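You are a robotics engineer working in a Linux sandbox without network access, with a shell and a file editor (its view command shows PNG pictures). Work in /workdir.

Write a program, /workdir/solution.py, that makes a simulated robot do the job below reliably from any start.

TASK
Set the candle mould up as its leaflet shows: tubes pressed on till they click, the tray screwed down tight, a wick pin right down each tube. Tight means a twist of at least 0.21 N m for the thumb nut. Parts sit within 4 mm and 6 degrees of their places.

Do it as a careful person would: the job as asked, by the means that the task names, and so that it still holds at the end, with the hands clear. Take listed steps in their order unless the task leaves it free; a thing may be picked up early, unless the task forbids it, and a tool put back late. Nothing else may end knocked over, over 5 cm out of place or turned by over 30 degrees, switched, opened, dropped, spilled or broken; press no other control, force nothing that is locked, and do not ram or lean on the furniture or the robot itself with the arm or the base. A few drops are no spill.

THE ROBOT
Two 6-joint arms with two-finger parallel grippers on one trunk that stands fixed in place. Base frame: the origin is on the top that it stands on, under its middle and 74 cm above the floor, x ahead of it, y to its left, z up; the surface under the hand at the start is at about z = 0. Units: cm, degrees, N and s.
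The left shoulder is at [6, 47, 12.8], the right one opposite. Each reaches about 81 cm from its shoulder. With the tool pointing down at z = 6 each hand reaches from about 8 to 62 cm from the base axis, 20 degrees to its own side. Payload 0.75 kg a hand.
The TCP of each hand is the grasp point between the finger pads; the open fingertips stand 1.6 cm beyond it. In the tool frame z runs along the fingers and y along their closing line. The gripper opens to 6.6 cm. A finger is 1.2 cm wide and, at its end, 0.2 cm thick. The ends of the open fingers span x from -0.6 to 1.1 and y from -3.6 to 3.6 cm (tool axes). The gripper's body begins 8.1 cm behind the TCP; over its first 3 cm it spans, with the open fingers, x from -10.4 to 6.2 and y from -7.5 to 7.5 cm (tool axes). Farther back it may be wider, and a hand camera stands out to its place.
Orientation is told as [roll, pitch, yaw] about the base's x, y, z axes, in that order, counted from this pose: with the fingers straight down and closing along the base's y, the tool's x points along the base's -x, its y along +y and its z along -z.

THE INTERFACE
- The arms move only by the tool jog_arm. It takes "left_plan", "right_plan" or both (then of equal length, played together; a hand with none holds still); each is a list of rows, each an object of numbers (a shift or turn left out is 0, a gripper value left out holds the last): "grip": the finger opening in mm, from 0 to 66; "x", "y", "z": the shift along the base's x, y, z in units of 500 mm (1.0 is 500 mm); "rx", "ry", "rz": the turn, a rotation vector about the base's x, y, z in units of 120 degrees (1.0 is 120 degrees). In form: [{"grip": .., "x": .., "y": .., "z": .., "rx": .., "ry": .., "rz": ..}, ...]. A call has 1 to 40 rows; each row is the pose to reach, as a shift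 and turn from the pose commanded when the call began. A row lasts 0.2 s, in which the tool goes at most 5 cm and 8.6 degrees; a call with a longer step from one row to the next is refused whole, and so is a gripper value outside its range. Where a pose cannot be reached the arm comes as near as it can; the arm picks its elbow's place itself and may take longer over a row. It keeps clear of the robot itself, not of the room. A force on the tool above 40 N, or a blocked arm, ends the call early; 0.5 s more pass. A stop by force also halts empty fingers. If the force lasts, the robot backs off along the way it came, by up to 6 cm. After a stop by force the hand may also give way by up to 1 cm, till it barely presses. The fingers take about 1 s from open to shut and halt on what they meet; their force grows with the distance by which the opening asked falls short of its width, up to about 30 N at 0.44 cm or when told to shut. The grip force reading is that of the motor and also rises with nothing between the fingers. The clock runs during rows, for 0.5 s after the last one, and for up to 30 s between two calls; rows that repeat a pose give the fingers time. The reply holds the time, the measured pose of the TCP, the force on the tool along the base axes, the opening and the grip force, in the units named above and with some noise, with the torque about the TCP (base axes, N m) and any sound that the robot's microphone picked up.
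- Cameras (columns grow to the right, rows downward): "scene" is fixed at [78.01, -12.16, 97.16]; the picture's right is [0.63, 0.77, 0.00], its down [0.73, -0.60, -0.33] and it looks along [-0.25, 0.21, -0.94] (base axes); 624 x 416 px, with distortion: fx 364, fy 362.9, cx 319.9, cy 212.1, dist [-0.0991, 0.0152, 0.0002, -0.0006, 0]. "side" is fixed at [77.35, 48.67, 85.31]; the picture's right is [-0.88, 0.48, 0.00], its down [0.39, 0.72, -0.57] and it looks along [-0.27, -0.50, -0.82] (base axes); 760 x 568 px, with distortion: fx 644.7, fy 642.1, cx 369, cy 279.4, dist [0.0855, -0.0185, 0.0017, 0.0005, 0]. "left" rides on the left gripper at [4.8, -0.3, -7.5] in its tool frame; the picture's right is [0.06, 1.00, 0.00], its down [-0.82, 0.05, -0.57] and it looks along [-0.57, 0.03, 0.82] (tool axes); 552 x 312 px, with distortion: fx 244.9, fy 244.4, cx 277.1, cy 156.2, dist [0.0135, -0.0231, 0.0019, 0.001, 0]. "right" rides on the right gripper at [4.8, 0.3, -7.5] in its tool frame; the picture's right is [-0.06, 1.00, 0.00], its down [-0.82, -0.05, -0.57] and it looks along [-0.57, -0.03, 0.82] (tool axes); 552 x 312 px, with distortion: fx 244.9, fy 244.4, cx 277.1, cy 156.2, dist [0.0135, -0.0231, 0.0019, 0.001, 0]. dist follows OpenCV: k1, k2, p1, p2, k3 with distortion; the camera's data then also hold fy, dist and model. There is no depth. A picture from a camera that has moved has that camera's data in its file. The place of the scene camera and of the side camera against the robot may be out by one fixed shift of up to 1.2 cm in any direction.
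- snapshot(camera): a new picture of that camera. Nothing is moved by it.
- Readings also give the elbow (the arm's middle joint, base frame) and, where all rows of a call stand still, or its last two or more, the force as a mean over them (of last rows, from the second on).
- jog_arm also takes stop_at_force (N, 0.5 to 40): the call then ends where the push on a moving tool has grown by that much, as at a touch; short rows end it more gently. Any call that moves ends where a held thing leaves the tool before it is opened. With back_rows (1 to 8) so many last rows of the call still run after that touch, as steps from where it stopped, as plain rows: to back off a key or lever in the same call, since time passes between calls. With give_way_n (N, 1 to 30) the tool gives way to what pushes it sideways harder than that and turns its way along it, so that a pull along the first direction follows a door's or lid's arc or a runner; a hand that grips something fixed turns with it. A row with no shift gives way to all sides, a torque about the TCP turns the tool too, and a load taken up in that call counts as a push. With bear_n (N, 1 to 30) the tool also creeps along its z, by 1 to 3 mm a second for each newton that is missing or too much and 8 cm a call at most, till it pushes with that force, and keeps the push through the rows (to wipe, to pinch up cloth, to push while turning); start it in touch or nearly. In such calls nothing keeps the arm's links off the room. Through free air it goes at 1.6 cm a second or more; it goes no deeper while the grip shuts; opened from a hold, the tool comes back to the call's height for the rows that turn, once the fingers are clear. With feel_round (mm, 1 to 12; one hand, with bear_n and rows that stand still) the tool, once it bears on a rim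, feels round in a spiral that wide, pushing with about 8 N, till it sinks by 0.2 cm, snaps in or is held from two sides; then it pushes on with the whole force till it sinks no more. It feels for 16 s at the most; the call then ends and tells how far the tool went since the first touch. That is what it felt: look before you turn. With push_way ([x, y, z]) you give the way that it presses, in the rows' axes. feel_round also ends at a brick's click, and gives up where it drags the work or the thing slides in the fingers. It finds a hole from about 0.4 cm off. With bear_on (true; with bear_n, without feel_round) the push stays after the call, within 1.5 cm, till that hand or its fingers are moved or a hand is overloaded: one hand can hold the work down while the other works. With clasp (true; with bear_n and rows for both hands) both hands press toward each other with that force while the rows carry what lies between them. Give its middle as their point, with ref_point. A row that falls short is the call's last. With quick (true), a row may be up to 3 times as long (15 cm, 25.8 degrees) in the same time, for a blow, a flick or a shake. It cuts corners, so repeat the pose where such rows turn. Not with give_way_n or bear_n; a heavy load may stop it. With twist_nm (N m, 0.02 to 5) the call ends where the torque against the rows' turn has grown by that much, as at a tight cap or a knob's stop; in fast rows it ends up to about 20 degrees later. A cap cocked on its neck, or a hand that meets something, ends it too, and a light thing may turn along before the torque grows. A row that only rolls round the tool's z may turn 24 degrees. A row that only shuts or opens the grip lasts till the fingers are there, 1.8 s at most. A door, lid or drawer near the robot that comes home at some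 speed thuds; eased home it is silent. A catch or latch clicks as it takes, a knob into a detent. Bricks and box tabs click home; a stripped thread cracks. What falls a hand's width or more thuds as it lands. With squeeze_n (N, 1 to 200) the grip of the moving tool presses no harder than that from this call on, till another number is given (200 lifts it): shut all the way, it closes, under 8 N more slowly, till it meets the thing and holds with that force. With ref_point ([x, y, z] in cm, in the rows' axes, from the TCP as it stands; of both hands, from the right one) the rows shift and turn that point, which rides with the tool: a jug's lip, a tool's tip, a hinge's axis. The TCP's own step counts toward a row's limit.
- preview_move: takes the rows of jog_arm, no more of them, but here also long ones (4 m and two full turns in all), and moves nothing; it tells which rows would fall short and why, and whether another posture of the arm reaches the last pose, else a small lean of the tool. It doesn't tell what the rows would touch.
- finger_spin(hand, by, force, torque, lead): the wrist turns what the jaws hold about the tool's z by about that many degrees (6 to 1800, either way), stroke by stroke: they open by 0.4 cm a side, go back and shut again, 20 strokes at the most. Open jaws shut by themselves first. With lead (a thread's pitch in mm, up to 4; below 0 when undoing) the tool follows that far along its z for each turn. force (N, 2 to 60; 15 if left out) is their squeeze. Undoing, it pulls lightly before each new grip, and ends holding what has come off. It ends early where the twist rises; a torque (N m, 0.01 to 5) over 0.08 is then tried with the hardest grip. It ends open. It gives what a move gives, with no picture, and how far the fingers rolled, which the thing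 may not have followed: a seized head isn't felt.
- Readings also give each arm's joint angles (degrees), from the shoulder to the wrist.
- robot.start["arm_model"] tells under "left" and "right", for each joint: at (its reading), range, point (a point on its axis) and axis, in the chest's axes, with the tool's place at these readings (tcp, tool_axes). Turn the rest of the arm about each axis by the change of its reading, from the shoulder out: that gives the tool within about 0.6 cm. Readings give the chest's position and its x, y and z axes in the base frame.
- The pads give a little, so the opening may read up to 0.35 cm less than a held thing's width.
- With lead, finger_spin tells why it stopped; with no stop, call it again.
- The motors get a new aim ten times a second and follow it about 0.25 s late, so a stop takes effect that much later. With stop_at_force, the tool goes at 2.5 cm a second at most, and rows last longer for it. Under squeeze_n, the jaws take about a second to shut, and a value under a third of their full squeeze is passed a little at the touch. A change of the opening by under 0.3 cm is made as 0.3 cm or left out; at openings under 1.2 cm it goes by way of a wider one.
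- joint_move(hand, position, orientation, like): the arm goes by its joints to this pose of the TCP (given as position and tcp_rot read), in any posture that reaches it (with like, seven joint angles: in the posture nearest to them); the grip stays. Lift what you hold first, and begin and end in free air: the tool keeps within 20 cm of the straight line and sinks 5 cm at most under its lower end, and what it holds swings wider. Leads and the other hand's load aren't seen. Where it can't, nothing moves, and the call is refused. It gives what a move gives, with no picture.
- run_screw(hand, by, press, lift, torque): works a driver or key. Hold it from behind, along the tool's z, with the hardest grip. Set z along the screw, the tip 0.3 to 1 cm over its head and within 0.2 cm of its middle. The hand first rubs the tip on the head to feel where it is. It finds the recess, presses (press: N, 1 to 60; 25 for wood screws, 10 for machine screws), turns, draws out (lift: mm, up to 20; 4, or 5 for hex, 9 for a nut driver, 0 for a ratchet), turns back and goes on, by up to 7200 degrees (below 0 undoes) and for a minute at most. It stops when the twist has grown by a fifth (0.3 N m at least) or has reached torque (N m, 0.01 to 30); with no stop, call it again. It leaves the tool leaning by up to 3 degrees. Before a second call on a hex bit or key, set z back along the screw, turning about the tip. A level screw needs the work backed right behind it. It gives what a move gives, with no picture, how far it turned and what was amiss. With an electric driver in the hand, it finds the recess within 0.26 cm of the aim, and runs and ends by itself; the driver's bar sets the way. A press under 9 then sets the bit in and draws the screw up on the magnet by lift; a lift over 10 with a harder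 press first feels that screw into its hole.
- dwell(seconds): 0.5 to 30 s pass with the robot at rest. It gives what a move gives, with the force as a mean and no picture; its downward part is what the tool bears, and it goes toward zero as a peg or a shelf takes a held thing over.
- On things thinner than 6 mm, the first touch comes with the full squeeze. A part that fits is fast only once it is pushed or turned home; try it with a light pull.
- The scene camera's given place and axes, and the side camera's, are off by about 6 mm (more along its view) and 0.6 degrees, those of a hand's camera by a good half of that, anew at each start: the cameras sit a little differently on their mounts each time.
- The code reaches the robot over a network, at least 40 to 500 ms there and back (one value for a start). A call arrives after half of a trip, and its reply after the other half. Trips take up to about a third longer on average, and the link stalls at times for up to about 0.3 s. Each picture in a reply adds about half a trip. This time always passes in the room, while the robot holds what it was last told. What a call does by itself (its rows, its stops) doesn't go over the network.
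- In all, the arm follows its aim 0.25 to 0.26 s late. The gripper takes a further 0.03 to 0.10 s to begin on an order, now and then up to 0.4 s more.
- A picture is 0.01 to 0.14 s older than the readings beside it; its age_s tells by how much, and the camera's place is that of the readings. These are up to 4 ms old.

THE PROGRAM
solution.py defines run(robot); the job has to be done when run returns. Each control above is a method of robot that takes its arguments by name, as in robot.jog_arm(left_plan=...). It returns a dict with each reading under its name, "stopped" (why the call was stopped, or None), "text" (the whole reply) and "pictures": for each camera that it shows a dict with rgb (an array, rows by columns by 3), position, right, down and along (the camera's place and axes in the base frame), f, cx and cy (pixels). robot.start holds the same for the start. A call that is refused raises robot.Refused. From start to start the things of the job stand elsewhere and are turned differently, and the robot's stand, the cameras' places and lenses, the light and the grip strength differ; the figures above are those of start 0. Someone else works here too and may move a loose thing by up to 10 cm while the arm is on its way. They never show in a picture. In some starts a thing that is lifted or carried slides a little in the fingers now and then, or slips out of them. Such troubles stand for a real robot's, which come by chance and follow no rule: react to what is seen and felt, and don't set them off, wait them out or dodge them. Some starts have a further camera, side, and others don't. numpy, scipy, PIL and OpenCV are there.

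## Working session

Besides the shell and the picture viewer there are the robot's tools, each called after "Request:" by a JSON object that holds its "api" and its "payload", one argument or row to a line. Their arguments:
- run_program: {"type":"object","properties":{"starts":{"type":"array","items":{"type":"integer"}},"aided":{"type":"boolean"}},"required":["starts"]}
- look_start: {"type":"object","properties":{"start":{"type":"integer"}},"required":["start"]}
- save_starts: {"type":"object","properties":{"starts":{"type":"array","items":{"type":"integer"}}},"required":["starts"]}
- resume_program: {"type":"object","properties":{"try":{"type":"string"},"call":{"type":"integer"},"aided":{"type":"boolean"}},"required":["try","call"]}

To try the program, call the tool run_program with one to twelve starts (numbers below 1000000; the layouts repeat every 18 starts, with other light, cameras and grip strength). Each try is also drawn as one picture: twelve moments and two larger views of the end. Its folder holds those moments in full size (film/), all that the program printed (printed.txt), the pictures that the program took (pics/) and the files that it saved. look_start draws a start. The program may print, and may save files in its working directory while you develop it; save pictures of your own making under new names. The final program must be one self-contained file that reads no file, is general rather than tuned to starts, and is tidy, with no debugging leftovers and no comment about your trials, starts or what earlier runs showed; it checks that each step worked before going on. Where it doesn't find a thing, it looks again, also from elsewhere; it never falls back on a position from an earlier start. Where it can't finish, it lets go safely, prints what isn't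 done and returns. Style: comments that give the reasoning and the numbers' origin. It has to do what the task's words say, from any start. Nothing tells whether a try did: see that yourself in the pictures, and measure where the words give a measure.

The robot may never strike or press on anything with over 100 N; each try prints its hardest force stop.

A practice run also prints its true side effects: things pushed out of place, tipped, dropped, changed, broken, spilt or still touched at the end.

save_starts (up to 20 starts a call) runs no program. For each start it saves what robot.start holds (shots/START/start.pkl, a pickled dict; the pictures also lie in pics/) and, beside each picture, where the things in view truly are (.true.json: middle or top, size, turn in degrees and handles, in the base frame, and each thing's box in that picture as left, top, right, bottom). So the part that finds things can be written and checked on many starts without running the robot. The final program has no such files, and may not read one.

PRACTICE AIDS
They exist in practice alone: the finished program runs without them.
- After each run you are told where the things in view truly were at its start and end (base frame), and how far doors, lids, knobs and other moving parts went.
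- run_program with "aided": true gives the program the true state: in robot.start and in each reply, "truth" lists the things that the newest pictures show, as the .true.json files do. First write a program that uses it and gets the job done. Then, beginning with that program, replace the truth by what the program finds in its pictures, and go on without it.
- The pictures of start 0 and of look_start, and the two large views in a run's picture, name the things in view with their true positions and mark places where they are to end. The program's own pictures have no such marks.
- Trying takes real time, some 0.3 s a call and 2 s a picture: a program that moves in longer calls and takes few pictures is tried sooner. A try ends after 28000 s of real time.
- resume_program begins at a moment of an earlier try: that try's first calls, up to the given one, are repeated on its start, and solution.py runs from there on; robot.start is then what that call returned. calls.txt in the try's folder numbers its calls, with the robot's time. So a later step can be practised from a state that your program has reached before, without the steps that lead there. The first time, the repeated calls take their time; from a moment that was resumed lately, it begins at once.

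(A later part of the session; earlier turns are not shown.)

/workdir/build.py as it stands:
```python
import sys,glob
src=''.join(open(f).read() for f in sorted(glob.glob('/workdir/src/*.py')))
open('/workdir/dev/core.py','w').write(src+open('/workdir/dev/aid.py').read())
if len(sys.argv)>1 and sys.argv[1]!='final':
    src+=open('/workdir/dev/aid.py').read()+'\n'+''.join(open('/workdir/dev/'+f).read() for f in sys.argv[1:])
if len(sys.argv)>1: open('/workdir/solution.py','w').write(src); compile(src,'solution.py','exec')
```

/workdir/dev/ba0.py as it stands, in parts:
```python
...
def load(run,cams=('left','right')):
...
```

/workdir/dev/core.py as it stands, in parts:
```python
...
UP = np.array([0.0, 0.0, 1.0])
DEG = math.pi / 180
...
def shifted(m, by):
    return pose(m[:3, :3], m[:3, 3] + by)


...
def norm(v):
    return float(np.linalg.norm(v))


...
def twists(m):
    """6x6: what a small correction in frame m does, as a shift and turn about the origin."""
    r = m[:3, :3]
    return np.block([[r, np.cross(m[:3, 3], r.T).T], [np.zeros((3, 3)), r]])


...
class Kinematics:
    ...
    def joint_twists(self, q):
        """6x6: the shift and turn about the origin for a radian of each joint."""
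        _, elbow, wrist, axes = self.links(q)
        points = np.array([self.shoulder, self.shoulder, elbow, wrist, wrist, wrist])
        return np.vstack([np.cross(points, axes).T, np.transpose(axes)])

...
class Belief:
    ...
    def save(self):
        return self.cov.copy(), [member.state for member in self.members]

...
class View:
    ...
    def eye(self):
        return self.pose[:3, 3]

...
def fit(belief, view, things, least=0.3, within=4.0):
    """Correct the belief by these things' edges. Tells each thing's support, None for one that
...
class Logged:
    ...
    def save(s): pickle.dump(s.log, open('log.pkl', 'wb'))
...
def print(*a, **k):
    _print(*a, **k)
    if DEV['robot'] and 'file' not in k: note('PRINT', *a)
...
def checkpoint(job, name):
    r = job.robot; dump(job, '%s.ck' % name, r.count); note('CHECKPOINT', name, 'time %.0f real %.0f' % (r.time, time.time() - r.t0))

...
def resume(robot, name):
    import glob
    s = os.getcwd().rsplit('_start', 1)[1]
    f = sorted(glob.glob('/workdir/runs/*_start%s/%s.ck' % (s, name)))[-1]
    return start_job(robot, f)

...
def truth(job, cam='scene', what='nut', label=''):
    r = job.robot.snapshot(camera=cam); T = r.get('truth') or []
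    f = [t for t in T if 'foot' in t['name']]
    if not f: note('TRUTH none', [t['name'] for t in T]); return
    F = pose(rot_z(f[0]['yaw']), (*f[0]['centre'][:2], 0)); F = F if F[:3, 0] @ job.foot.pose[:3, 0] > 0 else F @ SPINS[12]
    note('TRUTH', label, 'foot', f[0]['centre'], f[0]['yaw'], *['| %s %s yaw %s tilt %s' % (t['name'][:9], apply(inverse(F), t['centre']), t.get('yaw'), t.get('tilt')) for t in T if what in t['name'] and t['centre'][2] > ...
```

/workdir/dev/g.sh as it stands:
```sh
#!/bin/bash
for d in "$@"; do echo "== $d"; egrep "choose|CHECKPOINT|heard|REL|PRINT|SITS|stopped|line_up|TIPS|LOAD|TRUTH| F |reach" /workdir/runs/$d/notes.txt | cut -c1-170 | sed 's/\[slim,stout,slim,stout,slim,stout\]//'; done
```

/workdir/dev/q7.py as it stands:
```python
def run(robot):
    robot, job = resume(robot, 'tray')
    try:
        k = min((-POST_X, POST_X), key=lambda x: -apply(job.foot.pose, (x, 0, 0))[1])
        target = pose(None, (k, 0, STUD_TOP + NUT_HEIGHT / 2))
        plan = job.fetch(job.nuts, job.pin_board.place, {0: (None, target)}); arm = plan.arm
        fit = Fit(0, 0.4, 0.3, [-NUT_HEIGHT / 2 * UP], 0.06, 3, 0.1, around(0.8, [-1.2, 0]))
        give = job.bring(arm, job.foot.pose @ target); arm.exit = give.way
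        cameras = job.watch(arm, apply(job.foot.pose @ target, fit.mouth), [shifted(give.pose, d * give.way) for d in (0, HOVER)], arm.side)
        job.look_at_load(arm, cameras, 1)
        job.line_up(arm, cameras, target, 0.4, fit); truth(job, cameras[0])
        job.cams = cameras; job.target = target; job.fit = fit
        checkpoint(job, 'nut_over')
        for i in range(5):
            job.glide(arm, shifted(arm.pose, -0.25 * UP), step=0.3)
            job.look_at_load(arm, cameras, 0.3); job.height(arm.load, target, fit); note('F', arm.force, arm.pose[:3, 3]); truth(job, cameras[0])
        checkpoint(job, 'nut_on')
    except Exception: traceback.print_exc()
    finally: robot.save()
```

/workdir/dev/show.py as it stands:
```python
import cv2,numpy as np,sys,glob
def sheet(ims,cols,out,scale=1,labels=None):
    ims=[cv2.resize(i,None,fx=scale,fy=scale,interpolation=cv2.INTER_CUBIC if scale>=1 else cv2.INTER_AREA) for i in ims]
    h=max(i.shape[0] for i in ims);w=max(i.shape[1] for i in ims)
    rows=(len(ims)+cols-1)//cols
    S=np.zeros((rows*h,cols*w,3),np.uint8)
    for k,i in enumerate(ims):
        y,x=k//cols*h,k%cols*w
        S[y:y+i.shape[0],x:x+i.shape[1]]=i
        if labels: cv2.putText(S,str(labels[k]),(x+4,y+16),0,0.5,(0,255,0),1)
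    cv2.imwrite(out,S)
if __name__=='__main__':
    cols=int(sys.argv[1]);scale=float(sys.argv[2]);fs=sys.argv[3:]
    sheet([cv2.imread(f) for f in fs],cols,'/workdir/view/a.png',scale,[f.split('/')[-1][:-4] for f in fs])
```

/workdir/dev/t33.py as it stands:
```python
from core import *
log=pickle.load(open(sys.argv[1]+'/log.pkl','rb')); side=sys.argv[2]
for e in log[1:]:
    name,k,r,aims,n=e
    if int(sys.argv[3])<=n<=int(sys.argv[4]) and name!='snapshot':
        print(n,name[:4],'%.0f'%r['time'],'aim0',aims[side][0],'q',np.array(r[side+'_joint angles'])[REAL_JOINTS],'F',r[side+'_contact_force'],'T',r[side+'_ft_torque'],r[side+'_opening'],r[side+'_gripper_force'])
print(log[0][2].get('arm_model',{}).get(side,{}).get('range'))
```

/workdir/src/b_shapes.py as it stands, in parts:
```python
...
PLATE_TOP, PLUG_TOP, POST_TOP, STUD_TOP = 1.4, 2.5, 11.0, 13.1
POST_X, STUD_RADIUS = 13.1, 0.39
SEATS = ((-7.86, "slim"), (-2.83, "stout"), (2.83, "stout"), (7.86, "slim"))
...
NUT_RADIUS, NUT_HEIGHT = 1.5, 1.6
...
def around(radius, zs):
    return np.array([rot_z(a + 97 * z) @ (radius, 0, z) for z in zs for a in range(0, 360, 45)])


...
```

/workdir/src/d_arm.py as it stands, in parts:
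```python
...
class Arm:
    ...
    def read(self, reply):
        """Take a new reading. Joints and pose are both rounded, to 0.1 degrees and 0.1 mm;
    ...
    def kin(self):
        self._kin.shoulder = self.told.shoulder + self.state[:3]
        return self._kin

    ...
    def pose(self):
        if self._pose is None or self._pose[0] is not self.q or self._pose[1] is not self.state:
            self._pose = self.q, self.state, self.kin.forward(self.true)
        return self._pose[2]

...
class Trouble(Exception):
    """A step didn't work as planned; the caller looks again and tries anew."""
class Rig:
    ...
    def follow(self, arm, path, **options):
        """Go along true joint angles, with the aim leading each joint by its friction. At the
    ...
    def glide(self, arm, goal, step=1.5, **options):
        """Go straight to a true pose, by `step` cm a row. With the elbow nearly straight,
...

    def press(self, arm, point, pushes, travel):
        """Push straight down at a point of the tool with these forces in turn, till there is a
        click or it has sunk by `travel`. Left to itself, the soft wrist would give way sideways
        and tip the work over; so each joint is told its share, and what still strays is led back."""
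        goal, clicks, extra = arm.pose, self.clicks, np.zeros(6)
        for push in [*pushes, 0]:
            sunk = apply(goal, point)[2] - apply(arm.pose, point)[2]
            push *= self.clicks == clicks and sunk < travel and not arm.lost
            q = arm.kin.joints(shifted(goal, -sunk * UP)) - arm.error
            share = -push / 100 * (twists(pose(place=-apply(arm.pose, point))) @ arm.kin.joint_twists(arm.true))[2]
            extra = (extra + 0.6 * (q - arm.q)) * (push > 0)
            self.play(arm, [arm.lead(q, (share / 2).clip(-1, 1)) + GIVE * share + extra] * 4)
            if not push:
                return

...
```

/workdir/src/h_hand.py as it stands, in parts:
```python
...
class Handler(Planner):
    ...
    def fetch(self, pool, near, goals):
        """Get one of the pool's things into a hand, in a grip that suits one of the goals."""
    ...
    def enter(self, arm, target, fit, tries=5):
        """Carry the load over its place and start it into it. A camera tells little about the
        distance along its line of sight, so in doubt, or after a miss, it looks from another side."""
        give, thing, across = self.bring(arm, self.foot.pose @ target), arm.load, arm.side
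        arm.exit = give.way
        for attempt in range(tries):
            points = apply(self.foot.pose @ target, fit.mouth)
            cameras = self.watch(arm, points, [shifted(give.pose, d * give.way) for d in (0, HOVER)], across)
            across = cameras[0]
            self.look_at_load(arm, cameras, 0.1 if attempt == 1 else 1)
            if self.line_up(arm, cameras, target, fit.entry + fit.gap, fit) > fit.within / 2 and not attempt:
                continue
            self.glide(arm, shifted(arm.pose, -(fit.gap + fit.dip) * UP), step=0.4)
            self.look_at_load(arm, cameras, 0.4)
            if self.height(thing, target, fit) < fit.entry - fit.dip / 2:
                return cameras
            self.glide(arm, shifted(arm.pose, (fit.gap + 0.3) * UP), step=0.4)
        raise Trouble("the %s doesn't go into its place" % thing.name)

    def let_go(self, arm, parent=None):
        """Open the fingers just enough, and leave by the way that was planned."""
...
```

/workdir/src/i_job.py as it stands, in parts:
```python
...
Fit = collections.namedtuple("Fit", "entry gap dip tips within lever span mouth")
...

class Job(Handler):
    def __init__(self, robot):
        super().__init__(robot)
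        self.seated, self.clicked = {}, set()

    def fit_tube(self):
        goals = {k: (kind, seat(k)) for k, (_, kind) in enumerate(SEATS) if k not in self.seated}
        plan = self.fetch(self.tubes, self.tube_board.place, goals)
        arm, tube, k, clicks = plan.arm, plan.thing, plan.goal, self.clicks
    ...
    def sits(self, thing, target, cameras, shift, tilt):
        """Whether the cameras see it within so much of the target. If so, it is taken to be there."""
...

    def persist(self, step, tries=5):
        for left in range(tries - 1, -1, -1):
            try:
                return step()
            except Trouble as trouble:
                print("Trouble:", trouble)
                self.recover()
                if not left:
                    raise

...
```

View /workdir/view/a.png

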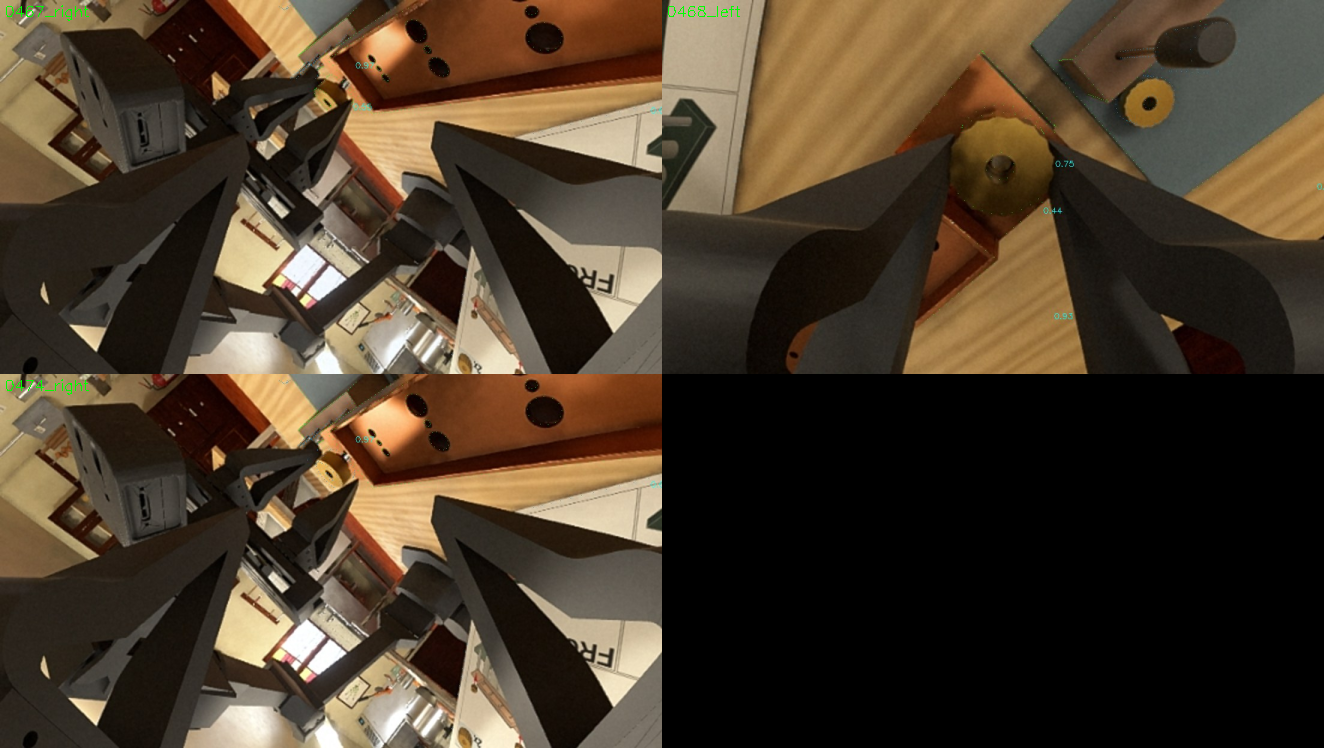

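```bash
cd /workdir && python3 - <<'E'
p='/workdir/src/d_arm.py'; s=open(p).read()
s=s.replace('''    def press(self, arm, point, pushes, travel):''','''    def sink(self, arm, point, depth):
        """Lower a point by a short way, as straight as can be. Near the shoulder's own height, that
        joint does it alone, while friction holds the others exactly where they are."""
        way = (twists(pose(place=-point)) @ arm.kin.joint_twists(arm.true))[:3, 1] * DEG
        if norm(way[:2]) > 0.06 * abs(way[2]):
            return self.glide(arm, shifted(arm.pose, -depth * UP), step=0.4)
        steps = np.linspace(0, depth, int(abs(depth) / 0.3) + 2)[1:]
        if self.follow(arm, [arm.true - np.eye(6)[1] * d / way[2] for d in steps])["stopped"]:
            raise Trouble("the %s hand met something" % arm.side)

    def press(self, arm, point, pushes, travel):''')
open(p,'w').write(s)
p='/workdir/src/h_hand.py'; s=open(p).read()
s=s.replace('''            self.glide(arm, shifted(arm.pose, -(fit.gap + fit.dip) * UP), step=0.4)
''','''            self.sink(arm, points.mean(0), fit.gap + fit.dip)
''').replace('''            self.glide(arm, shifted(arm.pose, (fit.gap + 0.3) * UP), step=0.4)
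''','''            self.sink(arm, points.mean(0), -fit.gap - 0.3)
''')
open(p,'w').write(s)
p='/workdir/src/b_shapes.py'; s=open(p).read()
s=s.replace('POST_X, STUD_RADIUS = 13.1, 0.39','POST_X, STUD_RADIUS, THREAD_TOP = 13.1, 0.39, 12.2  # above its thread, a stud is plain')
open(p,'w').write(s)
p='/workdir/src/i_job.py'; s=open(p).read()
s=s.replace('''class Job(Handler):''','''def stud(k, underside):
    return pose(None, ((-POST_X, POST_X)[k], 0, underside + NUT_HEIGHT / 2))


class Job(Handler):''').replace('''        self.seated, self.clicked = {}, set()
''','''        self.seated, self.clicked, self.started, self.tight = {}, set(), {}, set()
''').replace('''    def persist(self''','''    def fit_nut(self):
        goals = {k: (None, stud(k, THREAD_TOP)) for k in (0, 1) if k not in self.started}
        plan = self.fetch(self.nuts, self.pin_board.place, goals)
        arm, nut, target, entry = plan.arm, plan.thing, goals[plan.goal][1], STUD_TOP - THREAD_TOP
        tip = -NUT_HEIGHT / 2 * UP
        cameras = self.enter(arm, target, Fit(entry, 0.3, 0.7, [tip], 0.06, 1, 0.1, tip + around(0.6, (0.4, entry))))
        self.let_go(arm, self.foot)
        if not self.sits(nut, target, cameras, 0.4, 8):
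            raise Trouble("the nut isn't on its stud")
        self.started[plan.goal] = nut

    def persist(self''')
open(p,'w').write(s)
E
cat > dev/q9.py <<'E'
def run(robot):
    robot, job = resume(robot, 'tray')
    job.started, job.tight = {}, set()
    try:
        job.persist(job.fit_nut, 2); truth(job); checkpoint(job, 'nut1')
        job.persist(job.fit_nut, 2); truth(job); checkpoint(job, 'nut2')
    except Exception: traceback.print_exc()
    finally: robot.save()
E
python3 build.py q9.py
```

```text
(no output)
```

Request:
{"api": "resume_program", "payload": {
  "try": "025_start14",
  "call": 374,
  "aided": true
}}

```text
start 14: the program ran to its end; ended at 814 s after 80 calls; force stops 0; side effects: none; picture: runs/028_start14/film.png
truly, at the start (base frame, cm): candle mould foot middle [44.4, 6.8, 6.6], turned -91.0 degrees; pouring tray middle [62.6, 6.7, 0.8], turned -106.0 degrees; wick pin middle [46.6, 26.1, 6.9], turned 88.0 degrees; wick pin middle [46.8, 30.5, 6.9], turned 88.0 degrees; wick pin middle [46.9, 34.9, 6.9], turned 88.0 degrees; wick pin middle [47.1, 39.3, 6.9], turned 88.0 degrees; slim mould tube middle [70.7, -37.0, 1.4], turned -44.0 degrees; stout mould tube middle [59.7, -5.0, 2.4], turned -102.0 degrees; stout mould tube middle [35.0, -28.0, 2.1], turned 4.0 degrees; slim mould tube middle [45.1, -18.2, 2.3], turned -123.0 degrees; thumb nut middle [50.9, 26.3, 1.7], turned 149.0 degrees; thumb nut middle [55.7, 40.5, 1.7], turned 118.0 degrees; candle mould leaflet middle [22.7, 0.3, 13.3], turned 106.0 degrees; wick pin board middle [51.4, 32.5, 2.7], turned 88.0 degrees; tube board middle [53.9, -21.0, 1.3], turned 85.0 degrees
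truly, at the end (base frame, cm): candle mould foot middle [44.4, 6.8, 6.6], turned -91.0 degrees; pouring tray middle [44.3, 6.9, 11.9], turned -91.0 degrees; wick pin middle [46.6, 26.0, 6.9], turned 87.0 degrees; wick pin middle [46.9, 30.4, 6.9], turned 87.0 degrees; wick pin middle [47.0, 34.7, 6.9], turned 87.0 degrees; wick pin middle [47.3, 39.2, 6.9], turned 87.0 degrees; slim mould tube middle [44.5, 14.6, 6.4], turned -6.0 degrees; stout mould tube middle [44.4, 9.6, 6.4], turned 114.0 degrees; stout mould tube middle [44.3, 4.0, 6.4], turned 179.0 degrees; slim mould tube middle [44.2, -1.0, 6.4], turned 44.0 degrees; thumb nut middle [44.2, -6.2, 13.0], turned -135.0 degrees; thumb nut middle [56.0, 40.4, 1.7], turned 121.0 degrees; wick pin board middle [51.4, 32.3, 2.7], turned 87.0 degrees; tube board middle [53.9, -21.0, 1.3], turned 85.0 degrees; candle mould leaflet middle [22.7, 0.4, 13.3], turned 106.0 degrees
Trouble: the nut slipped out of the fingers
Trouble: the nut slipped out of the fingers
Traceback (most recent call last):
  File "solution.py", line 2188, in run
    job.persist(job.fit_nut, 2); truth(job); checkpoint(job, 'nut2')
    ~~~~~~~~~~~^^^^^^^^^^^^^^^^
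  File "solution.py", line 1976, in persist
    return step()
  File "solution.py", line 1964, in fit_nut
    plan = self.fetch(self.nuts, self.pin_board.place, goals)
  File "solution.py", line 1761, in fetch
    if self.take(plan):
       ~~~~~~~~~^^^^^^
  File "solution.py", line 2078, in g
    t = time.time(); r = f(self, *a, **k)
                         ~^^^^^^^^^^^^^^^
  File "solution.py", line 1750, in take
    self.glide(arm, shifted(arm.pose, RISES[thing.name][0] * UP))
    ~~~~~~~~~~^^^^^^^^^^^^^^^^^^^^^^^^^^^^^^^^^^^^^^^^^^^^^^^^^^^
  File "solution.py", line 1231, in glide
    if not self.follow(arm, path, **options)["stopped"]:
           ~~~~~~~~~~~^^^^^^^^^^^^^^^^^^^^^^
  File "solution.py", line 1205, in follow
    return self.play(arm, aims + [aims[-1]] * 2 + [arm.lead(last, 0)], **options)
           ~~~~~~~~~^^^^^^^^^^^^^^^^^^^^^^^^^^^^^^^^^^^^^^^^^^^^^^^^^^^^^^^^^^^^^
  File "solution.py", line 2158, in play
    r = _play(self, arm, aims, *a, **k)
  File "solution.py", line 1177, in play
    raise Trouble("the %s slipped out of the fingers" % thing.name)
core.Trouble: the nut slipped out of the fingers
```

```bash
cd /workdir && dev/g.sh 028_start14; sed -n '/CHECKPOINT nut1/,$p' runs/028_start14/notes.txt | cut -c1-200 | head -40
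```

```text
== 028_start14
 378   choose [nut,nut,nut]  -> Plan(5.0 left nut take 3.2 [50.62 26.04  3.1 ]/38 give 0.1 [43.53 -6.46 14.3 ]/40) goal 0 (0.8s)
 391    LOAD nut slid 1 moved [-0.05 -0.02 -0.07] [-1.06 -0.34  0.89] open 2.91 t 716
 398    LOAD nut slid 1 moved [ 0.08 -0.   -0.11] [ 0.34  0.26 -0.24] open 2.91 t 736
 406    LOAD nut slid 0.1 moved [-0.01  0.   -0.01] [ 0.09  0.35 -0.07] open 2.91 t 746
 411    LOAD nut slid 0.1 moved [ 0.01  0.   -0.01] [ 0.03  0.05 -0.02] open 2.91 t 751
 411   line_up left [right,left] [-13.1   0.   13. ]/180 1.20  -> 0.02 (18.9s)
 411    TIPS [-0.    0.02  1.26] tilt [-0.66 -0.7 ]
 414    LOAD nut slid 0.4 moved [ 0.02 -0.01 -0.05] [ 0.07  0.88 -0.04] open 2.91 t 754
 414    TIPS [-0.   -0.    0.37] tilt [-1.99 -1.7 ]
 418 REL nut [-0.01  0.02 -0.  ] tilt [ 0.14 -1.59]
 418 SITS True
 419 TRUTH  foot [44.4, 6.8, 6.6] -91.0 | thumb nut [-13.    -0.03  13.  ] yaw -135.0 tilt 0
 419 CHECKPOINT nut1 time 758 real 88
 423   choose [nut,nut,nut]  -> Plan(3.8 left nut take 3.7 [55.66 39.81  2.5 ]/11 give 0.0 [43.91 19.06 14.15]/10) goal 1 (0.3s)
 434   < jog_arm {} stopped in row 6 (left hand): the held thing left the tool; the commanded pose is now the measured one
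 434 PRINT Trouble: the nut slipped out of the fingers
 441   choose [nut,nut,nut]  -> Plan(1.7 left nut take 1.6 [55.59 39.83  2.78]/11 give 0.0 [43.94 19.08 14.15]/10) goal 1 (0.3s)
 452   < jog_arm {} stopped in row 6 (left hand): the held thing left the tool; the commanded pose is now the measured one
 452 PRINT Trouble: the nut slipped out of the fingers
 419 CHECKPOINT nut1 time 758 real 88
 419 > hunt [nut,nut,nut] [51.  32.1 -0. ] 
 420   look scene foot 0.84 tray 0.78 tubeB 0.92 pinB 0.84
 421   look side foot 0.79 tray 0.81 tubeB 0.94 pinB 0.91
 422   travel left [ 26.6  12.7  73.2 -26.2  98.4 -61.6] -> None (2.4s)
 423   look left foot 0.83 tray 0.77 pinB 0.92
 423   find [nut,nut] [33. 69. 14. 50.] -> ['[55.29 40.11  1.39]/177', None] [' 0.53', ' 0.50', ' 0.50', ' 0.47'] (2.8s)
 423   choose [nut,nut,nut]  -> Plan(3.8 left nut take 3.7 [55.66 39.81  2.5 ]/11 give 0.0 [43.91 19.06 14.15]/10) goal 1 (0.3s)
 423 > take Plan(3.8 left nut take 3.7 [55.66 39.81  2.5 ]/11 give 0.0 [43.91 19.06 14.15]/10) goal 1
 424   travel left [  9.9  43.   50.1  -4.4  97.2 -35.5] -> None (3.3s)
 425   look left pinB 0.96
 425   inspect left nut -> nut (0.7s)
 427   look left pinB 0.94 nut 0.96
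 428   settle left [56.21 39.38  6.06]/9 0.30 -> 0.17 (1.0s)
 431   settle left [55.76 39.67  3.41]/9 0.15 -> 0.08 (1.9s)
 432   settle left [55.63 39.75  2.62]/9 0.15 -> 0.15 (0.0s)
 433   grip left 0 -> open 2.83 6.60 (2.1s)
 434   < jog_arm {} stopped in row 6 (left hand): the held thing left the tool; the commanded pose is now the measured one
 434 PRINT Trouble: the nut slipped out of the fingers
 434 > recover
 434 > let_go left
 435   grip left 4.00 -> open 4.00 6.60 (0.8s)
 436 > hunt [nut,nut,nut] [51.  32.1 -0. ] 
 437   look scene foot 0.85 tray 0.77 tubeB 0.91 pinB 0.83
 438   look side foot 0.77 tray 0.82 tubeB 0.93 pinB 0.89
 440   travel left [ 26.6  12.7  73.2 -26.2  98.4 -61.6] -> None (2.6s)
 441   look left foot 0.78 tray 0.88 pinB 0.92
 441   find [nut,nut] [33. 69. 14. 50.] -> ['[55.21 40.09  1.67]/176', None] [' 0.52', ' 0.49', ' 0.46', ' 0.43', ' 0.38'] (2.6s)
 441   choose [nut,nut,nut]  -> Plan(1.7 left nut take 1.6 [55.59 39.83  2.78]/11 give 0.0 [43.94 19.08 14.15]/10) goal 1 (0.3s)
 441 > take Plan(1.7 left nut take 1.6 [55.59 39.83  2.78]/11 give 0.0 [43.94 19.08 14.15]/10) goal 1
 442   travel left [  9.1  42.8  49.9  -2.8  97.7 -36.4] -> None (3.3s)
 443   look left pinB 0.98
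 443   inspect left nut -> nut (0.7s)
 445   look left pinB 0.90 nut 0.85
 446   settle left [56.21 39.45  6.03]/9 0.30 -> 0.23 (0.9s)
 449   settle left [55.75 39.65  3.37]/9 0.15 -> 0.15 (1.8s)
 450   settle left [55.62 39.71  2.59]/9 0.15 -> 0.10 (0.0s)
 451   grip left 0 -> open 2.83 6.60 (2.0s)
 452   < jog_arm {} stopped in row 6 (left hand): the held thing left the tool; the commanded pose is now the measured one
 452 PRINT Trouble: the nut slipped out of the fingers
```

```bash
cd /workdir && python3 dev/show.py 2 0.6 runs/028_start14/o/0425_left.jpg runs/028_start14/o/0427_left.jpg runs/028_start14/o/0445_left.jpg runs/026_start14/o/0389_left.jpg; cd dev; python3 t33.py ../runs/028_start14 left 426 436;  python3 t33.py ../runs/026_start14 left 380 390
```

```text
426 jog_ 771 aim0 [ 10.08  41.84  49.55  -4.22  95.49 -35.33] q [ 10.1  42.7  58.   -4.8  88.  -34.8] F [-5.0, 0.0, -3.2] T [0.04, -0.16, 0.02] 4.6 0.0
428 jog_ 773 aim0 [ 10.08  40.99  57.79  -4.81  88.03 -34.76] q [  9.4  42.7  57.1  -3.1  89.  -35.7] F [-16.7, 2.8, -4.5] T [-0.1, -0.35, 0.02] 4.6 0.1
429 jog_ 775 aim0 [  9.44  41.42  56.87  -3.29  88.96 -35.5 ] q [  9.   42.   64.5  -3.   80.9 -35.5] F [-2.3, 0.6, -3.2] T [-0.01, -0.3, -0.03] 4.6 0.1
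430 jog_ 777 aim0 [  9.11  39.96  64.54  -3.08  80.72 -35.55] q [  9.   42.   63.4  -2.6  82.2 -35.6] F [-7.0, 0.6, -1.0] T [0.05, -0.22, 0.0] 4.6 0.1
431 jog_ 778 aim0 [  9.03  40.75  63.15  -2.87  82.29 -35.66] q [  9.   42.   63.6  -2.6  82.3 -35.7] F [-11.5, 1.3, -2.5] T [-0.02, -0.27, 0.0] 4.6 0.1
432 jog_ 780 aim0 [  9.01  40.68  63.26  -2.82  82.12 -35.6 ] q [  9.1  41.8  65.7  -3.2  79.6 -35.5] F [-3.1, -0.7, -1.9] T [0.1, 0.03, 0.01] 4.6 0.0
433 jog_ 781 aim0 [  9.04  40.16  65.71  -3.1   79.34 -35.53] q [  9.   41.8  65.7  -3.   79.6 -35.5] F [10.9, -2.4, 1.6] T [0.23, 0.39, 0.03] 2.83 33.0
434 jog_ 783 aim0 [  9.04  40.16  65.71  -3.1   79.34 -35.53] q [  9.   39.9  61.8  -2.9  85.7 -36.1] F [2.8, -0.3, 0.5] T [0.08, 0.19, 0.01] 0.0 25.6
435 jog_ 784 aim0 [  8.97  39.94  61.81  -2.86  85.66 -36.05] q [  9.   39.9  61.8  -2.9  85.7 -36.1] F [3.2, -0.7, 0.4] T [0.05, 0.16, 0.01] 4.0 0.0
436 jog_ 787 aim0 [  8.97  39.94  61.81  -2.86  85.66 -36.05] q [  9.4  41.1  43.9  -2.9 100.7 -36.5] F [7.0, -0.4, 2.7] T [-0.06, 0.32, 0.0] 4.0 0.0
[[-175.0, 175.0], [-104.0, 70.0], [0.0, 0.0], [2.0, 178.0], [-175.0, 175.0], [-105.0, 126.0], [-175.0, 175.0]]
381 jog_ 699 aim0 [ 2.56 36.32 58.83  8.56 88.09 31.86] q [ 2.9 40.1 61.9  8.9 85.1 31. ] F [-5.1, 0.2, -0.1] T [-0.08, 0.19, -0.07] 4.55 0.1
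383 jog_ 701 aim0 [ 3.03 38.81 61.61  8.97 85.01 31.34] q [ 3.6 41.1 65.8  8.5 80.2 31.2] F [16.3, -0.5, 1.3] T [-0.03, 0.37, 0.01] 4.55 0.1
384 jog_ 703 aim0 [ 3.64 39.53 65.56  8.7  80.14 31.34] q [ 3.6 41.1 65.2  8.8 81.  31.6] F [0.5, 0.2, 0.4] T [-0.08, -0.04, 0.04] 4.55 0.0
385 jog_ 704 aim0 [ 3.62 39.9  64.92  8.72 80.89 31.34] q [ 3.7 41.1 66.5  8.6 79.3 31.3] F [0.4, 0.9, 0.9] T [0.16, 0.16, -0.01] 4.55 0.1
386 jog_ 706 aim0 [ 3.76 39.86 66.51  8.74 78.87 31.27] q [ 3.7 41.2 66.8  9.  78.9 31.2] F [1.7, -1.0, -0.4] T [-0.02, -0.12, 0.02] 4.55 0.0
387 jog_ 707 aim0 [ 3.72 39.88 66.48  8.84 78.91 31.24] q [ 3.7 41.1 66.9  8.9 78.8 31.2] F [4.7, -1.8, -1.5] T [0.12, -0.03, -0.01] 2.91 32.7
388 jog_ 709 aim0 [ 3.72 39.88 66.48  8.84 78.91 31.24] q [ 3.7 39.1 63.3  8.7 84.8 32. ] F [-2.3, -0.2, -3.7] T [0.1, -0.35, 0.04] 2.91 32.9
390 jog_ 714 aim0 [ 3.67 37.5  62.89  8.81 84.69 32.11] q [ 29.7  15.7  78.3  12.9  77.  116.7] F [-0.7, -0.7, -2.5] T [-0.13, -0.12, 0.05] 2.91 33.2
[[-175.0, 175.0], [-104.0, 70.0], [0.0, 0.0], [2.0, 178.0], [-175.0, 175.0], [-105.0, 126.0], [-175.0, 175.0]]
```

View /workdir/view/a.png

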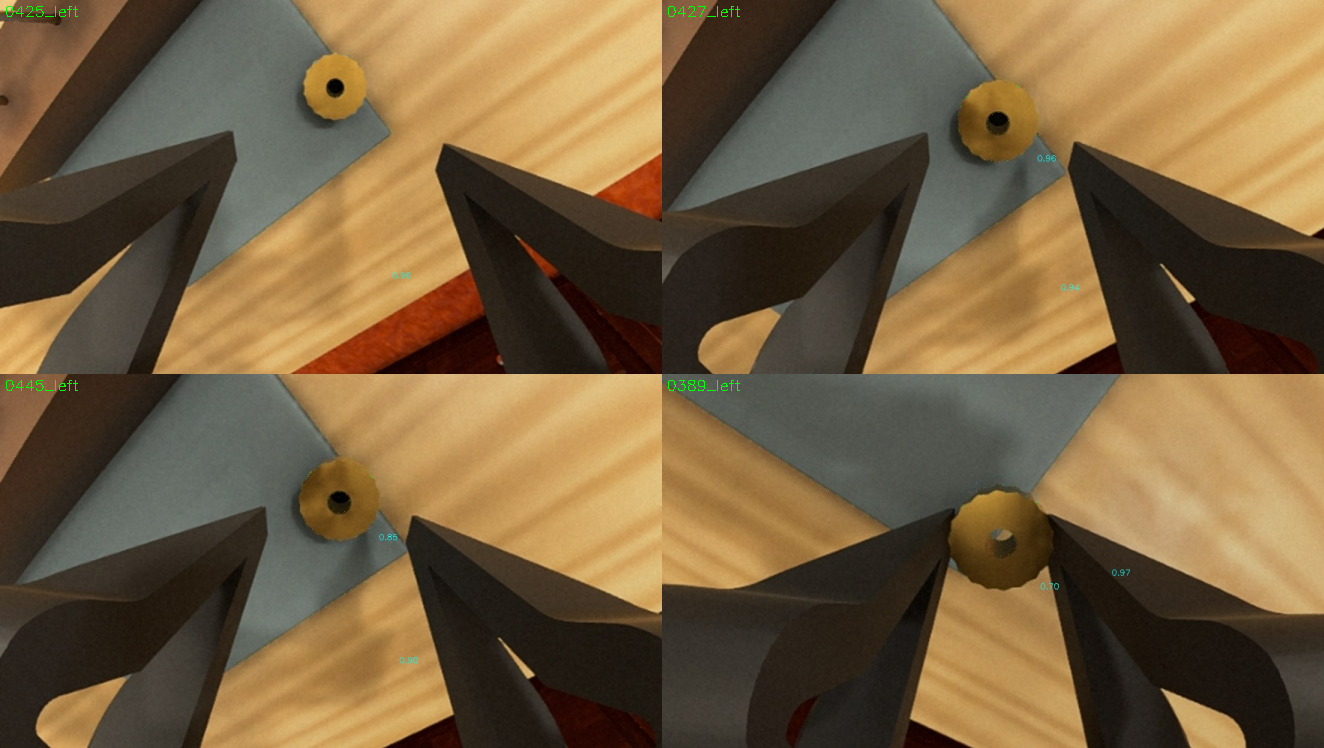

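```bash
cd /workdir && cat > solution.py <<'E'
import cv2
def run(robot):
    r = robot.snapshot(camera='left'); cv2.imwrite('a.png', r['pictures']['left']['rgb'][..., ::-1])
    print([(t['name'], t['centre'], t.get('tilt'), t['yaw']) for t in r['truth'] if 'nut' in t['name'] or 'board' in t['name']])
    r = robot.snapshot(camera='side'); cv2.imwrite('b.png', r['pictures']['side']['rgb'][..., ::-1])
    for i in range(3):
        r = robot.jog_arm(left_plan=[dict(z=0.01)] * 2); print(r['left_position'], r['left_opening'], r['stopped'])
        r = robot.snapshot(camera='left'); cv2.imwrite('c%d.png' % i, r['pictures']['left']['rgb'][..., ::-1])
        print([(t['name'], t['centre'], t.get('tilt'), t['yaw']) for t in r['truth'] if 'nut' in t['name'] or 'board' in t['name']])
E
```

```text
(no output)
```

Request:
{"api": "resume_program", "payload": {
  "try": "028_start14",
  "call": 433,
  "aided": true
}}

```text
start 14: the program ran to its end; ended at 786 s after 8 calls; force stops 0; side effects: taper nut1 is still touched; picture: runs/029_start14/film.png
truly, at the start (base frame, cm): candle mould foot middle [44.4, 6.8, 6.6], turned -91.0 degrees; pouring tray middle [62.6, 6.7, 0.8], turned -106.0 degrees; wick pin middle [46.6, 26.1, 6.9], turned 88.0 degrees; wick pin middle [46.8, 30.5, 6.9], turned 88.0 degrees; wick pin middle [46.9, 34.9, 6.9], turned 88.0 degrees; wick pin middle [47.1, 39.3, 6.9], turned 88.0 degrees; slim mould tube middle [70.7, -37.0, 1.4], turned -44.0 degrees; stout mould tube middle [59.7, -5.0, 2.4], turned -102.0 degrees; stout mould tube middle [35.0, -28.0, 2.1], turned 4.0 degrees; slim mould tube middle [45.1, -18.2, 2.3], turned -123.0 degrees; thumb nut middle [50.9, 26.3, 1.7], turned 149.0 degrees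; thumb nut middle [55.7, 40.5, 1.7], turned 118.0 degrees; candle mould leaflet middle [22.7, 0.3, 13.3], turned 106.0 degrees; wick pin board middle [51.4, 32.5, 2.7], turned 88.0 degrees; tube board middle [53.9, -21.0, 1.3], turned 85.0 degrees
truly, at the end (base frame, cm): candle mould foot middle [44.4, 6.8, 6.6], turned -91.0 degrees; pouring tray middle [44.3, 6.9, 11.9], turned -91.0 degrees; wick pin middle [46.7, 26.1, 6.9], turned 88.0 degrees; wick pin middle [46.9, 30.5, 6.9], turned 88.0 degrees; wick pin middle [47.0, 34.7, 6.9], turned 88.0 degrees; wick pin middle [47.3, 39.1, 6.9], turned 88.0 degrees; slim mould tube middle [44.5, 14.6, 6.4], turned -6.0 degrees; stout mould tube middle [44.4, 9.6, 6.4], turned 114.0 degrees; stout mould tube middle [44.3, 4.0, 6.4], turned 179.0 degrees; slim mould tube middle [44.2, -1.0, 6.4], turned 44.0 degrees; thumb nut middle [44.2, -6.2, 13.0], turned -143.0 degrees; thumb nut middle [55.5, 40.5, 2.1], turned 118.0 degrees; wick pin board middle [51.4, 32.4, 2.7], turned 88.0 degrees; tube board middle [53.9, -21.0, 1.3], turned 85.0 degrees; candle mould leaflet middle [22.7, 0.4, 13.3], turned 106.0 degrees
[('thumb nut', [44.2, -6.2, 13.0], 0, -143.0), ('thumb nut', [55.8, 40.5, 1.7], 0, 118.0), ('wick pin board', [51.4, 32.4, 2.7], 0, 88.0), ('tube board', [53.9, -21.0, 1.3], 0, 85.0)]
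[56.04, 40.16, 2.42] 2.83 None
[('thumb nut', [44.2, -6.2, 13.0], 0, -143.0), ('thumb nut', [55.8, 40.5, 1.7], 0, 118.0), ('wick pin board', [51.4, 32.4, 2.7], 0, 88.0), ('tube board', [53.9, -21.0, 1.3], 0, 85.0)]
[55.85, 40.18, 2.54] 2.83 None
[('thumb nut', [44.2, -6.2, 13.0], 0, -143.0), ('thumb nut', [55.5, 40.5, 1.8], 1, 118.0), ('wick pin board', [51.4, 32.4, 2.7], 0, 88.0), ('tube board', [53.9, -21.0, 1.3], 0, 85.0)]
[55.8, 40.18, 2.8] 2.83 None
[('thumb nut', [44.2, -6.2, 13.0], 0, -143.0), ('thumb nut', [55.5, 40.5, 2.1], 1, 118.0), ('wick pin board', [51.4, 32.4, 2.7], 0, 88.0), ('tube board', [53.9, -21.0, 1.3], 0, 85.0)]
```

```bash
cd /workdir && python3 dev/show.py 2 1.1 runs/029_start14/a.png runs/029_start14/c2.png
```

```text
(no output)
```

View /workdir/view/a.png

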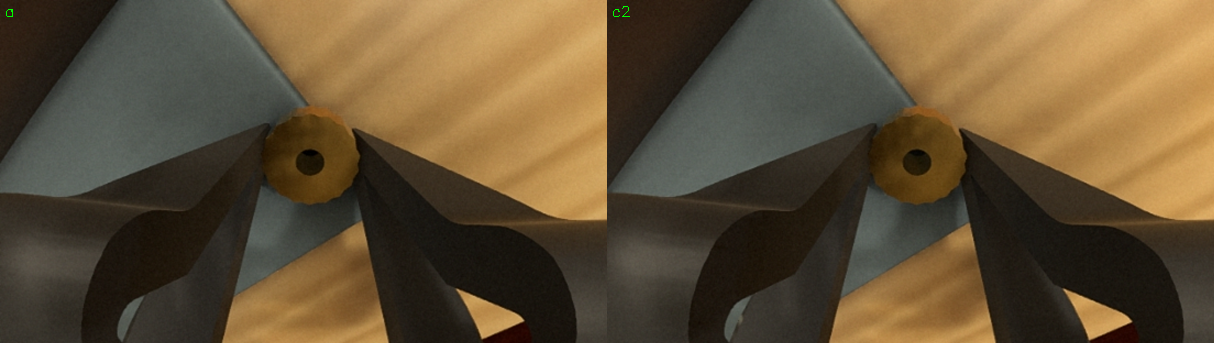

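```bash
cd /workdir && cat > solution.py <<'E'
import cv2
def run(robot):
    for i in range(8):
        r = robot.jog_arm(left_plan=[dict(z=0.02)] * 1); print(r['left_position'], r['left_opening'], r['left_gripper_force'], r['stopped'])
        r = robot.snapshot(camera='left'); cv2.imwrite('c%d.png' % i, r['pictures']['left']['rgb'][..., ::-1])
        print([(t['centre'], t.get('tilt'), t['yaw']) for t in r['truth'] if 'nut' in t['name'] and t['centre'][1] > 30])
E
cd dev; python3 - <<'E'
from core import *
log=pickle.load(open('../runs/028_start14/log.pkl','rb'))
for e in log[1:]:
    if e[4] in (434,452): print([[round(v,3) for v in r.values()] for r in e[1]['left_plan']]); print(e[2]['text'][:700])
E
```

```text
[[0.006, -0.0, 0.05, -0.002, -0.009, -0.001], [0.005, 0.0, 0.076, -0.002, -0.009, -0.001], [0.003, 0.0, 0.103, -0.002, -0.009, -0.001], [0.003, 0.0, 0.103, -0.002, -0.009, -0.001], [0.003, 0.0, 0.103, -0.002, -0.009, -0.001], [-0.0, 0.001, 0.078, -0.0, 0.001, 0.001]]
time: 783.2
left_position: [56.17, 40.1, 6.11]
left_tcp_rot: [-2.1, 7.6, -45.5]
left_contact_force: [2.8, -0.3, 0.5]
left_ft_torque: [0.08, 0.19, 0.01]
left_opening: 0.0
left_gripper_force: 25.6
left_joint angles: [9.0, 39.9, 0.0, 61.8, -2.9, 85.7, -36.1]
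left_elbow: [29.48, 43.29, 31.99]
right_position: [41.01, -14.52, 20.42]
right_tcp_rot: [38.4, 38.8, -50.8]
right_contact_force: [-0.1, 0.1, 1.1]
right_ft_torque: [-0.14, 0.08, 0.2]
right_opening: 6.6
right_gripper_force: 0.0
right_joint angles: [28.3, 3.0, 0.0, 106.1, 55.8, 46.4, 61.6]
right_elbow: [12.62, -43.38, 42.4]
left joints allow a turn about the tool's z of: [140.0, -210.0]
chest position: [0.01, 0.01, 12.82]
chest axes: [[1.0, 0.
[[0.004, -0.001, 0.051, -0.004, -0.009, -0.001], [0.003, -0.001, 0.078, -0.004, -0.009, -0.001], [0.002, -0.001, 0.104, -0.004, -0.009, -0.001], [0.002, -0.001, 0.104, -0.004, -0.009, -0.001], [0.002, -0.001, 0.104, -0.004, -0.009, -0.001], [-0.002, 0.001, 0.08, -0.0, 0.002, 0.001]]
time: 810.6
left_position: [56.23, 39.95, 6.2]
left_tcp_rot: [-0.7, 7.2, -45.6]
left_contact_force: [2.6, -0.8, 0.5]
left_ft_torque: [0.06, 0.18, -0.02]
left_opening: 0.0
left_gripper_force: 23.9
left_joint angles: [9.4, 39.1, 0.0, 63.1, -3.7, 84.1, -35.6]
left_elbow: [29.22, 43.1, 32.31]
right_position: [41.02, -14.5, 20.4]
right_tcp_rot: [38.4, 38.8, -50.9]
right_contact_force: [-0.1, -0.4, -0.4]
right_ft_torque: [-0.02, 0.03, 0.04]
right_opening: 6.6
right_gripper_force: 0.1
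right_joint angles: [28.4, 3.1, 0.0, 106.1, 55.9, 46.3, 61.6]
right_elbow: [12.62, -43.38, 42.4]
left joints allow a turn about the tool's z of: [140.0, -210.0]
chest position: [0.01, 0.01, 12.82]
chest axes: [[1.0, 0
```

Request:
{"api": "resume_program", "payload": {
  "try": "028_start14",
  "call": 433,
  "aided": true
}}

```text
start 14: the program ran to its end; ended at 790 s after 16 calls; force stops 0; side effects: taper nut1 is still touched; picture: runs/030_start14/film.png
truly, at the start (base frame, cm): candle mould foot middle [44.4, 6.8, 6.6], turned -91.0 degrees; pouring tray middle [62.6, 6.7, 0.8], turned -106.0 degrees; wick pin middle [46.6, 26.1, 6.9], turned 88.0 degrees; wick pin middle [46.8, 30.5, 6.9], turned 88.0 degrees; wick pin middle [46.9, 34.9, 6.9], turned 88.0 degrees; wick pin middle [47.1, 39.3, 6.9], turned 88.0 degrees; slim mould tube middle [70.7, -37.0, 1.4], turned -44.0 degrees; stout mould tube middle [59.7, -5.0, 2.4], turned -102.0 degrees; stout mould tube middle [35.0, -28.0, 2.1], turned 4.0 degrees; slim mould tube middle [45.1, -18.2, 2.3], turned -123.0 degrees; thumb nut middle [50.9, 26.3, 1.7], turned 149.0 degrees; thumb nut middle [55.7, 40.5, 1.7], turned 118.0 degrees; candle mould leaflet middle [22.7, 0.3, 13.3], turned 106.0 degrees; wick pin board middle [51.4, 32.5, 2.7], turned 88.0 degrees; tube board middle [53.9, -21.0, 1.3], turned 85.0 degrees
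truly, at the end (base frame, cm): candle mould foot middle [44.4, 6.8, 6.6], turned -91.0 degrees; pouring tray middle [44.3, 6.9, 11.9], turned -91.0 degrees; wick pin middle [46.7, 26.0, 6.9], turned 88.0 degrees; wick pin middle [46.9, 30.5, 6.9], turned 88.0 degrees; wick pin middle [47.0, 34.7, 6.9], turned 88.0 degrees; wick pin middle [47.3, 39.1, 6.9], turned 88.0 degrees; slim mould tube middle [44.5, 14.6, 6.4], turned -6.0 degrees; stout mould tube middle [44.4, 9.6, 6.4], turned 114.0 degrees; stout mould tube middle [44.3, 4.0, 6.4], turned 179.0 degrees; slim mould tube middle [44.2, -1.0, 6.4], turned 44.0 degrees; thumb nut middle [44.2, -6.2, 13.0], turned -143.0 degrees; thumb nut middle [55.9, 40.4, 8.2], turned 118.0 degrees; wick pin board middle [51.4, 32.4, 2.7], turned 88.0 degrees; tube board middle [53.9, -21.0, 1.3], turned 85.0 degrees; candle mould leaflet middle [22.7, 0.4, 13.3], turned 106.0 degrees
[55.94, 40.16, 2.59] 2.83 33.0 None
[([55.6, 40.5, 1.9], 1, 118.0)]
[55.85, 40.14, 3.14] 2.83 33.1 None
[([55.6, 40.5, 2.5], 1, 118.0)]
[55.84, 40.15, 3.89] 2.83 32.9 None
[([55.6, 40.5, 3.2], 1, 118.0)]
[55.9, 40.15, 4.91] 2.83 33.1 None
[([55.6, 40.5, 4.3], 1, 118.0)]
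[56.06, 40.12, 5.84] 2.83 33.0 None
[([55.7, 40.5, 5.2], 1, 118.0)]
[56.12, 40.12, 6.83] 2.83 33.6 None
[([55.8, 40.4, 6.2], 1, 118.0)]
[56.11, 40.1, 7.82] 2.83 33.5 None
[([55.8, 40.4, 7.2], 1, 118.0)]
[56.13, 40.11, 8.83] 2.83 33.0 None
[([55.9, 40.4, 8.2], 1, 118.0)]
```

```bash
cd /workdir && cat > solution.py <<'E'
import cv2
R=[[0.006, -0.0, 0.05, -0.002, -0.009, -0.001], [0.005, 0.0, 0.076, -0.002, -0.009, -0.001], [0.003, 0.0, 0.103, -0.002, -0.009, -0.001], [0.003, 0.0, 0.103, -0.002, -0.009, -0.001], [0.003, 0.0, 0.103, -0.002, -0.009, -0.001], [-0.0, 0.001, 0.078, -0.0, 0.001, 0.001]]
def rows(R): return [dict(zip(("x","y","z","rx","ry","rz"),r)) for r in R]
def run(robot):
    def tell(r, n):
        print(n, r['time'], r['left_position'], r['left_opening'], r['left_gripper_force'], r['stopped'], r.get('heard'))
        s = robot.snapshot(camera='left'); cv2.imwrite('c%s.png' % n, s['pictures']['left']['rgb'][..., ::-1])
        print([(t['centre'], t.get('tilt'), t['yaw']) for t in s['truth'] if 'nut' in t['name'] and t['centre'][1] > 30])
        return r
    tell(robot.jog_arm(left_plan=rows(R[:3])), 'a')
    tell(robot.jog_arm(left_plan=rows([[-0.003, 0, -0.025, 0.002, 0.01, 0.002]])), 'b')
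    tell(robot.dwell(seconds=2), 'c')
E
```

```text
(no output)
```

Request:
{"api": "resume_program", "payload": {
  "try": "028_start14",
  "call": 433,
  "aided": true
}}

```text
start 14: the program ran to its end; ended at 787 s after 6 calls; force stops 0; side effects: taper nut1 is still touched; picture: runs/031_start14/film.png
truly, at the start (base frame, cm): candle mould foot middle [44.4, 6.8, 6.6], turned -91.0 degrees; pouring tray middle [62.6, 6.7, 0.8], turned -106.0 degrees; wick pin middle [46.6, 26.1, 6.9], turned 88.0 degrees; wick pin middle [46.8, 30.5, 6.9], turned 88.0 degrees; wick pin middle [46.9, 34.9, 6.9], turned 88.0 degrees; wick pin middle [47.1, 39.3, 6.9], turned 88.0 degrees; slim mould tube middle [70.7, -37.0, 1.4], turned -44.0 degrees; stout mould tube middle [59.7, -5.0, 2.4], turned -102.0 degrees; stout mould tube middle [35.0, -28.0, 2.1], turned 4.0 degrees; slim mould tube middle [45.1, -18.2, 2.3], turned -123.0 degrees; thumb nut middle [50.9, 26.3, 1.7], turned 149.0 degrees; thumb nut middle [55.7, 40.5, 1.7], turned 118.0 degrees; candle mould leaflet middle [22.7, 0.3, 13.3], turned 106.0 degrees; wick pin board middle [51.4, 32.5, 2.7], turned 88.0 degrees; tube board middle [53.9, -21.0, 1.3], turned 85.0 degrees
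truly, at the end (base frame, cm): candle mould foot middle [44.4, 6.8, 6.6], turned -91.0 degrees; pouring tray middle [44.3, 6.9, 11.9], turned -91.0 degrees; wick pin middle [46.7, 26.0, 6.9], turned 88.0 degrees; wick pin middle [46.9, 30.5, 6.9], turned 88.0 degrees; wick pin middle [47.0, 34.7, 6.9], turned 88.0 degrees; wick pin middle [47.3, 39.1, 6.9], turned 88.0 degrees; slim mould tube middle [44.5, 14.6, 6.4], turned -6.0 degrees; stout mould tube middle [44.4, 9.6, 6.4], turned 114.0 degrees; stout mould tube middle [44.3, 4.0, 6.4], turned 179.0 degrees; slim mould tube middle [44.2, -1.0, 6.4], turned 44.0 degrees; thumb nut middle [44.2, -6.2, 13.0], turned -143.0 degrees; thumb nut middle [55.9, 40.5, 5.6], turned 118.0 degrees; wick pin board middle [51.4, 32.4, 2.7], turned 88.0 degrees; tube board middle [53.9, -21.0, 1.3], turned 85.0 degrees; candle mould leaflet middle [22.7, 0.4, 13.3], turned 106.0 degrees
a 782.8 [56.14, 40.15, 6.08] 2.83 33.0 None None
[([55.9, 40.5, 5.4], 0, 118.0)]
b 783.8 [56.11, 40.11, 6.23] 2.83 33.1 None None
[([55.8, 40.5, 5.5], 0, 118.0)]
c 786.6 [56.13, 40.11, 6.24] 2.83 32.9 None None
[([55.9, 40.5, 5.6], 0, 118.0)]
```

```bash
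cd /workdir && python3 - <<'E'
s=open('solution.py').read()
s=s[:s.index("    tell(robot.jog_arm(left_plan=rows(R[:3]))")]+'''    for i in range(5):
        r = tell(robot.jog_arm(left_plan=rows(R)), 'a%d' % i)
        if r['stopped']: break
        robot.jog_arm(left_plan=rows([[0, -0.001, -0.05, 0, -0.001, -0.001]] + [[0, -0.001, -0.078, 0, -0.001, -0.001]] * 3))
        robot.jog_arm(left_plan=[dict(grip=45)]); robot.jog_arm(left_plan=[dict(grip=0)])
'''
open('solution.py','w').write(s)
E
```

```text
(no output)
```

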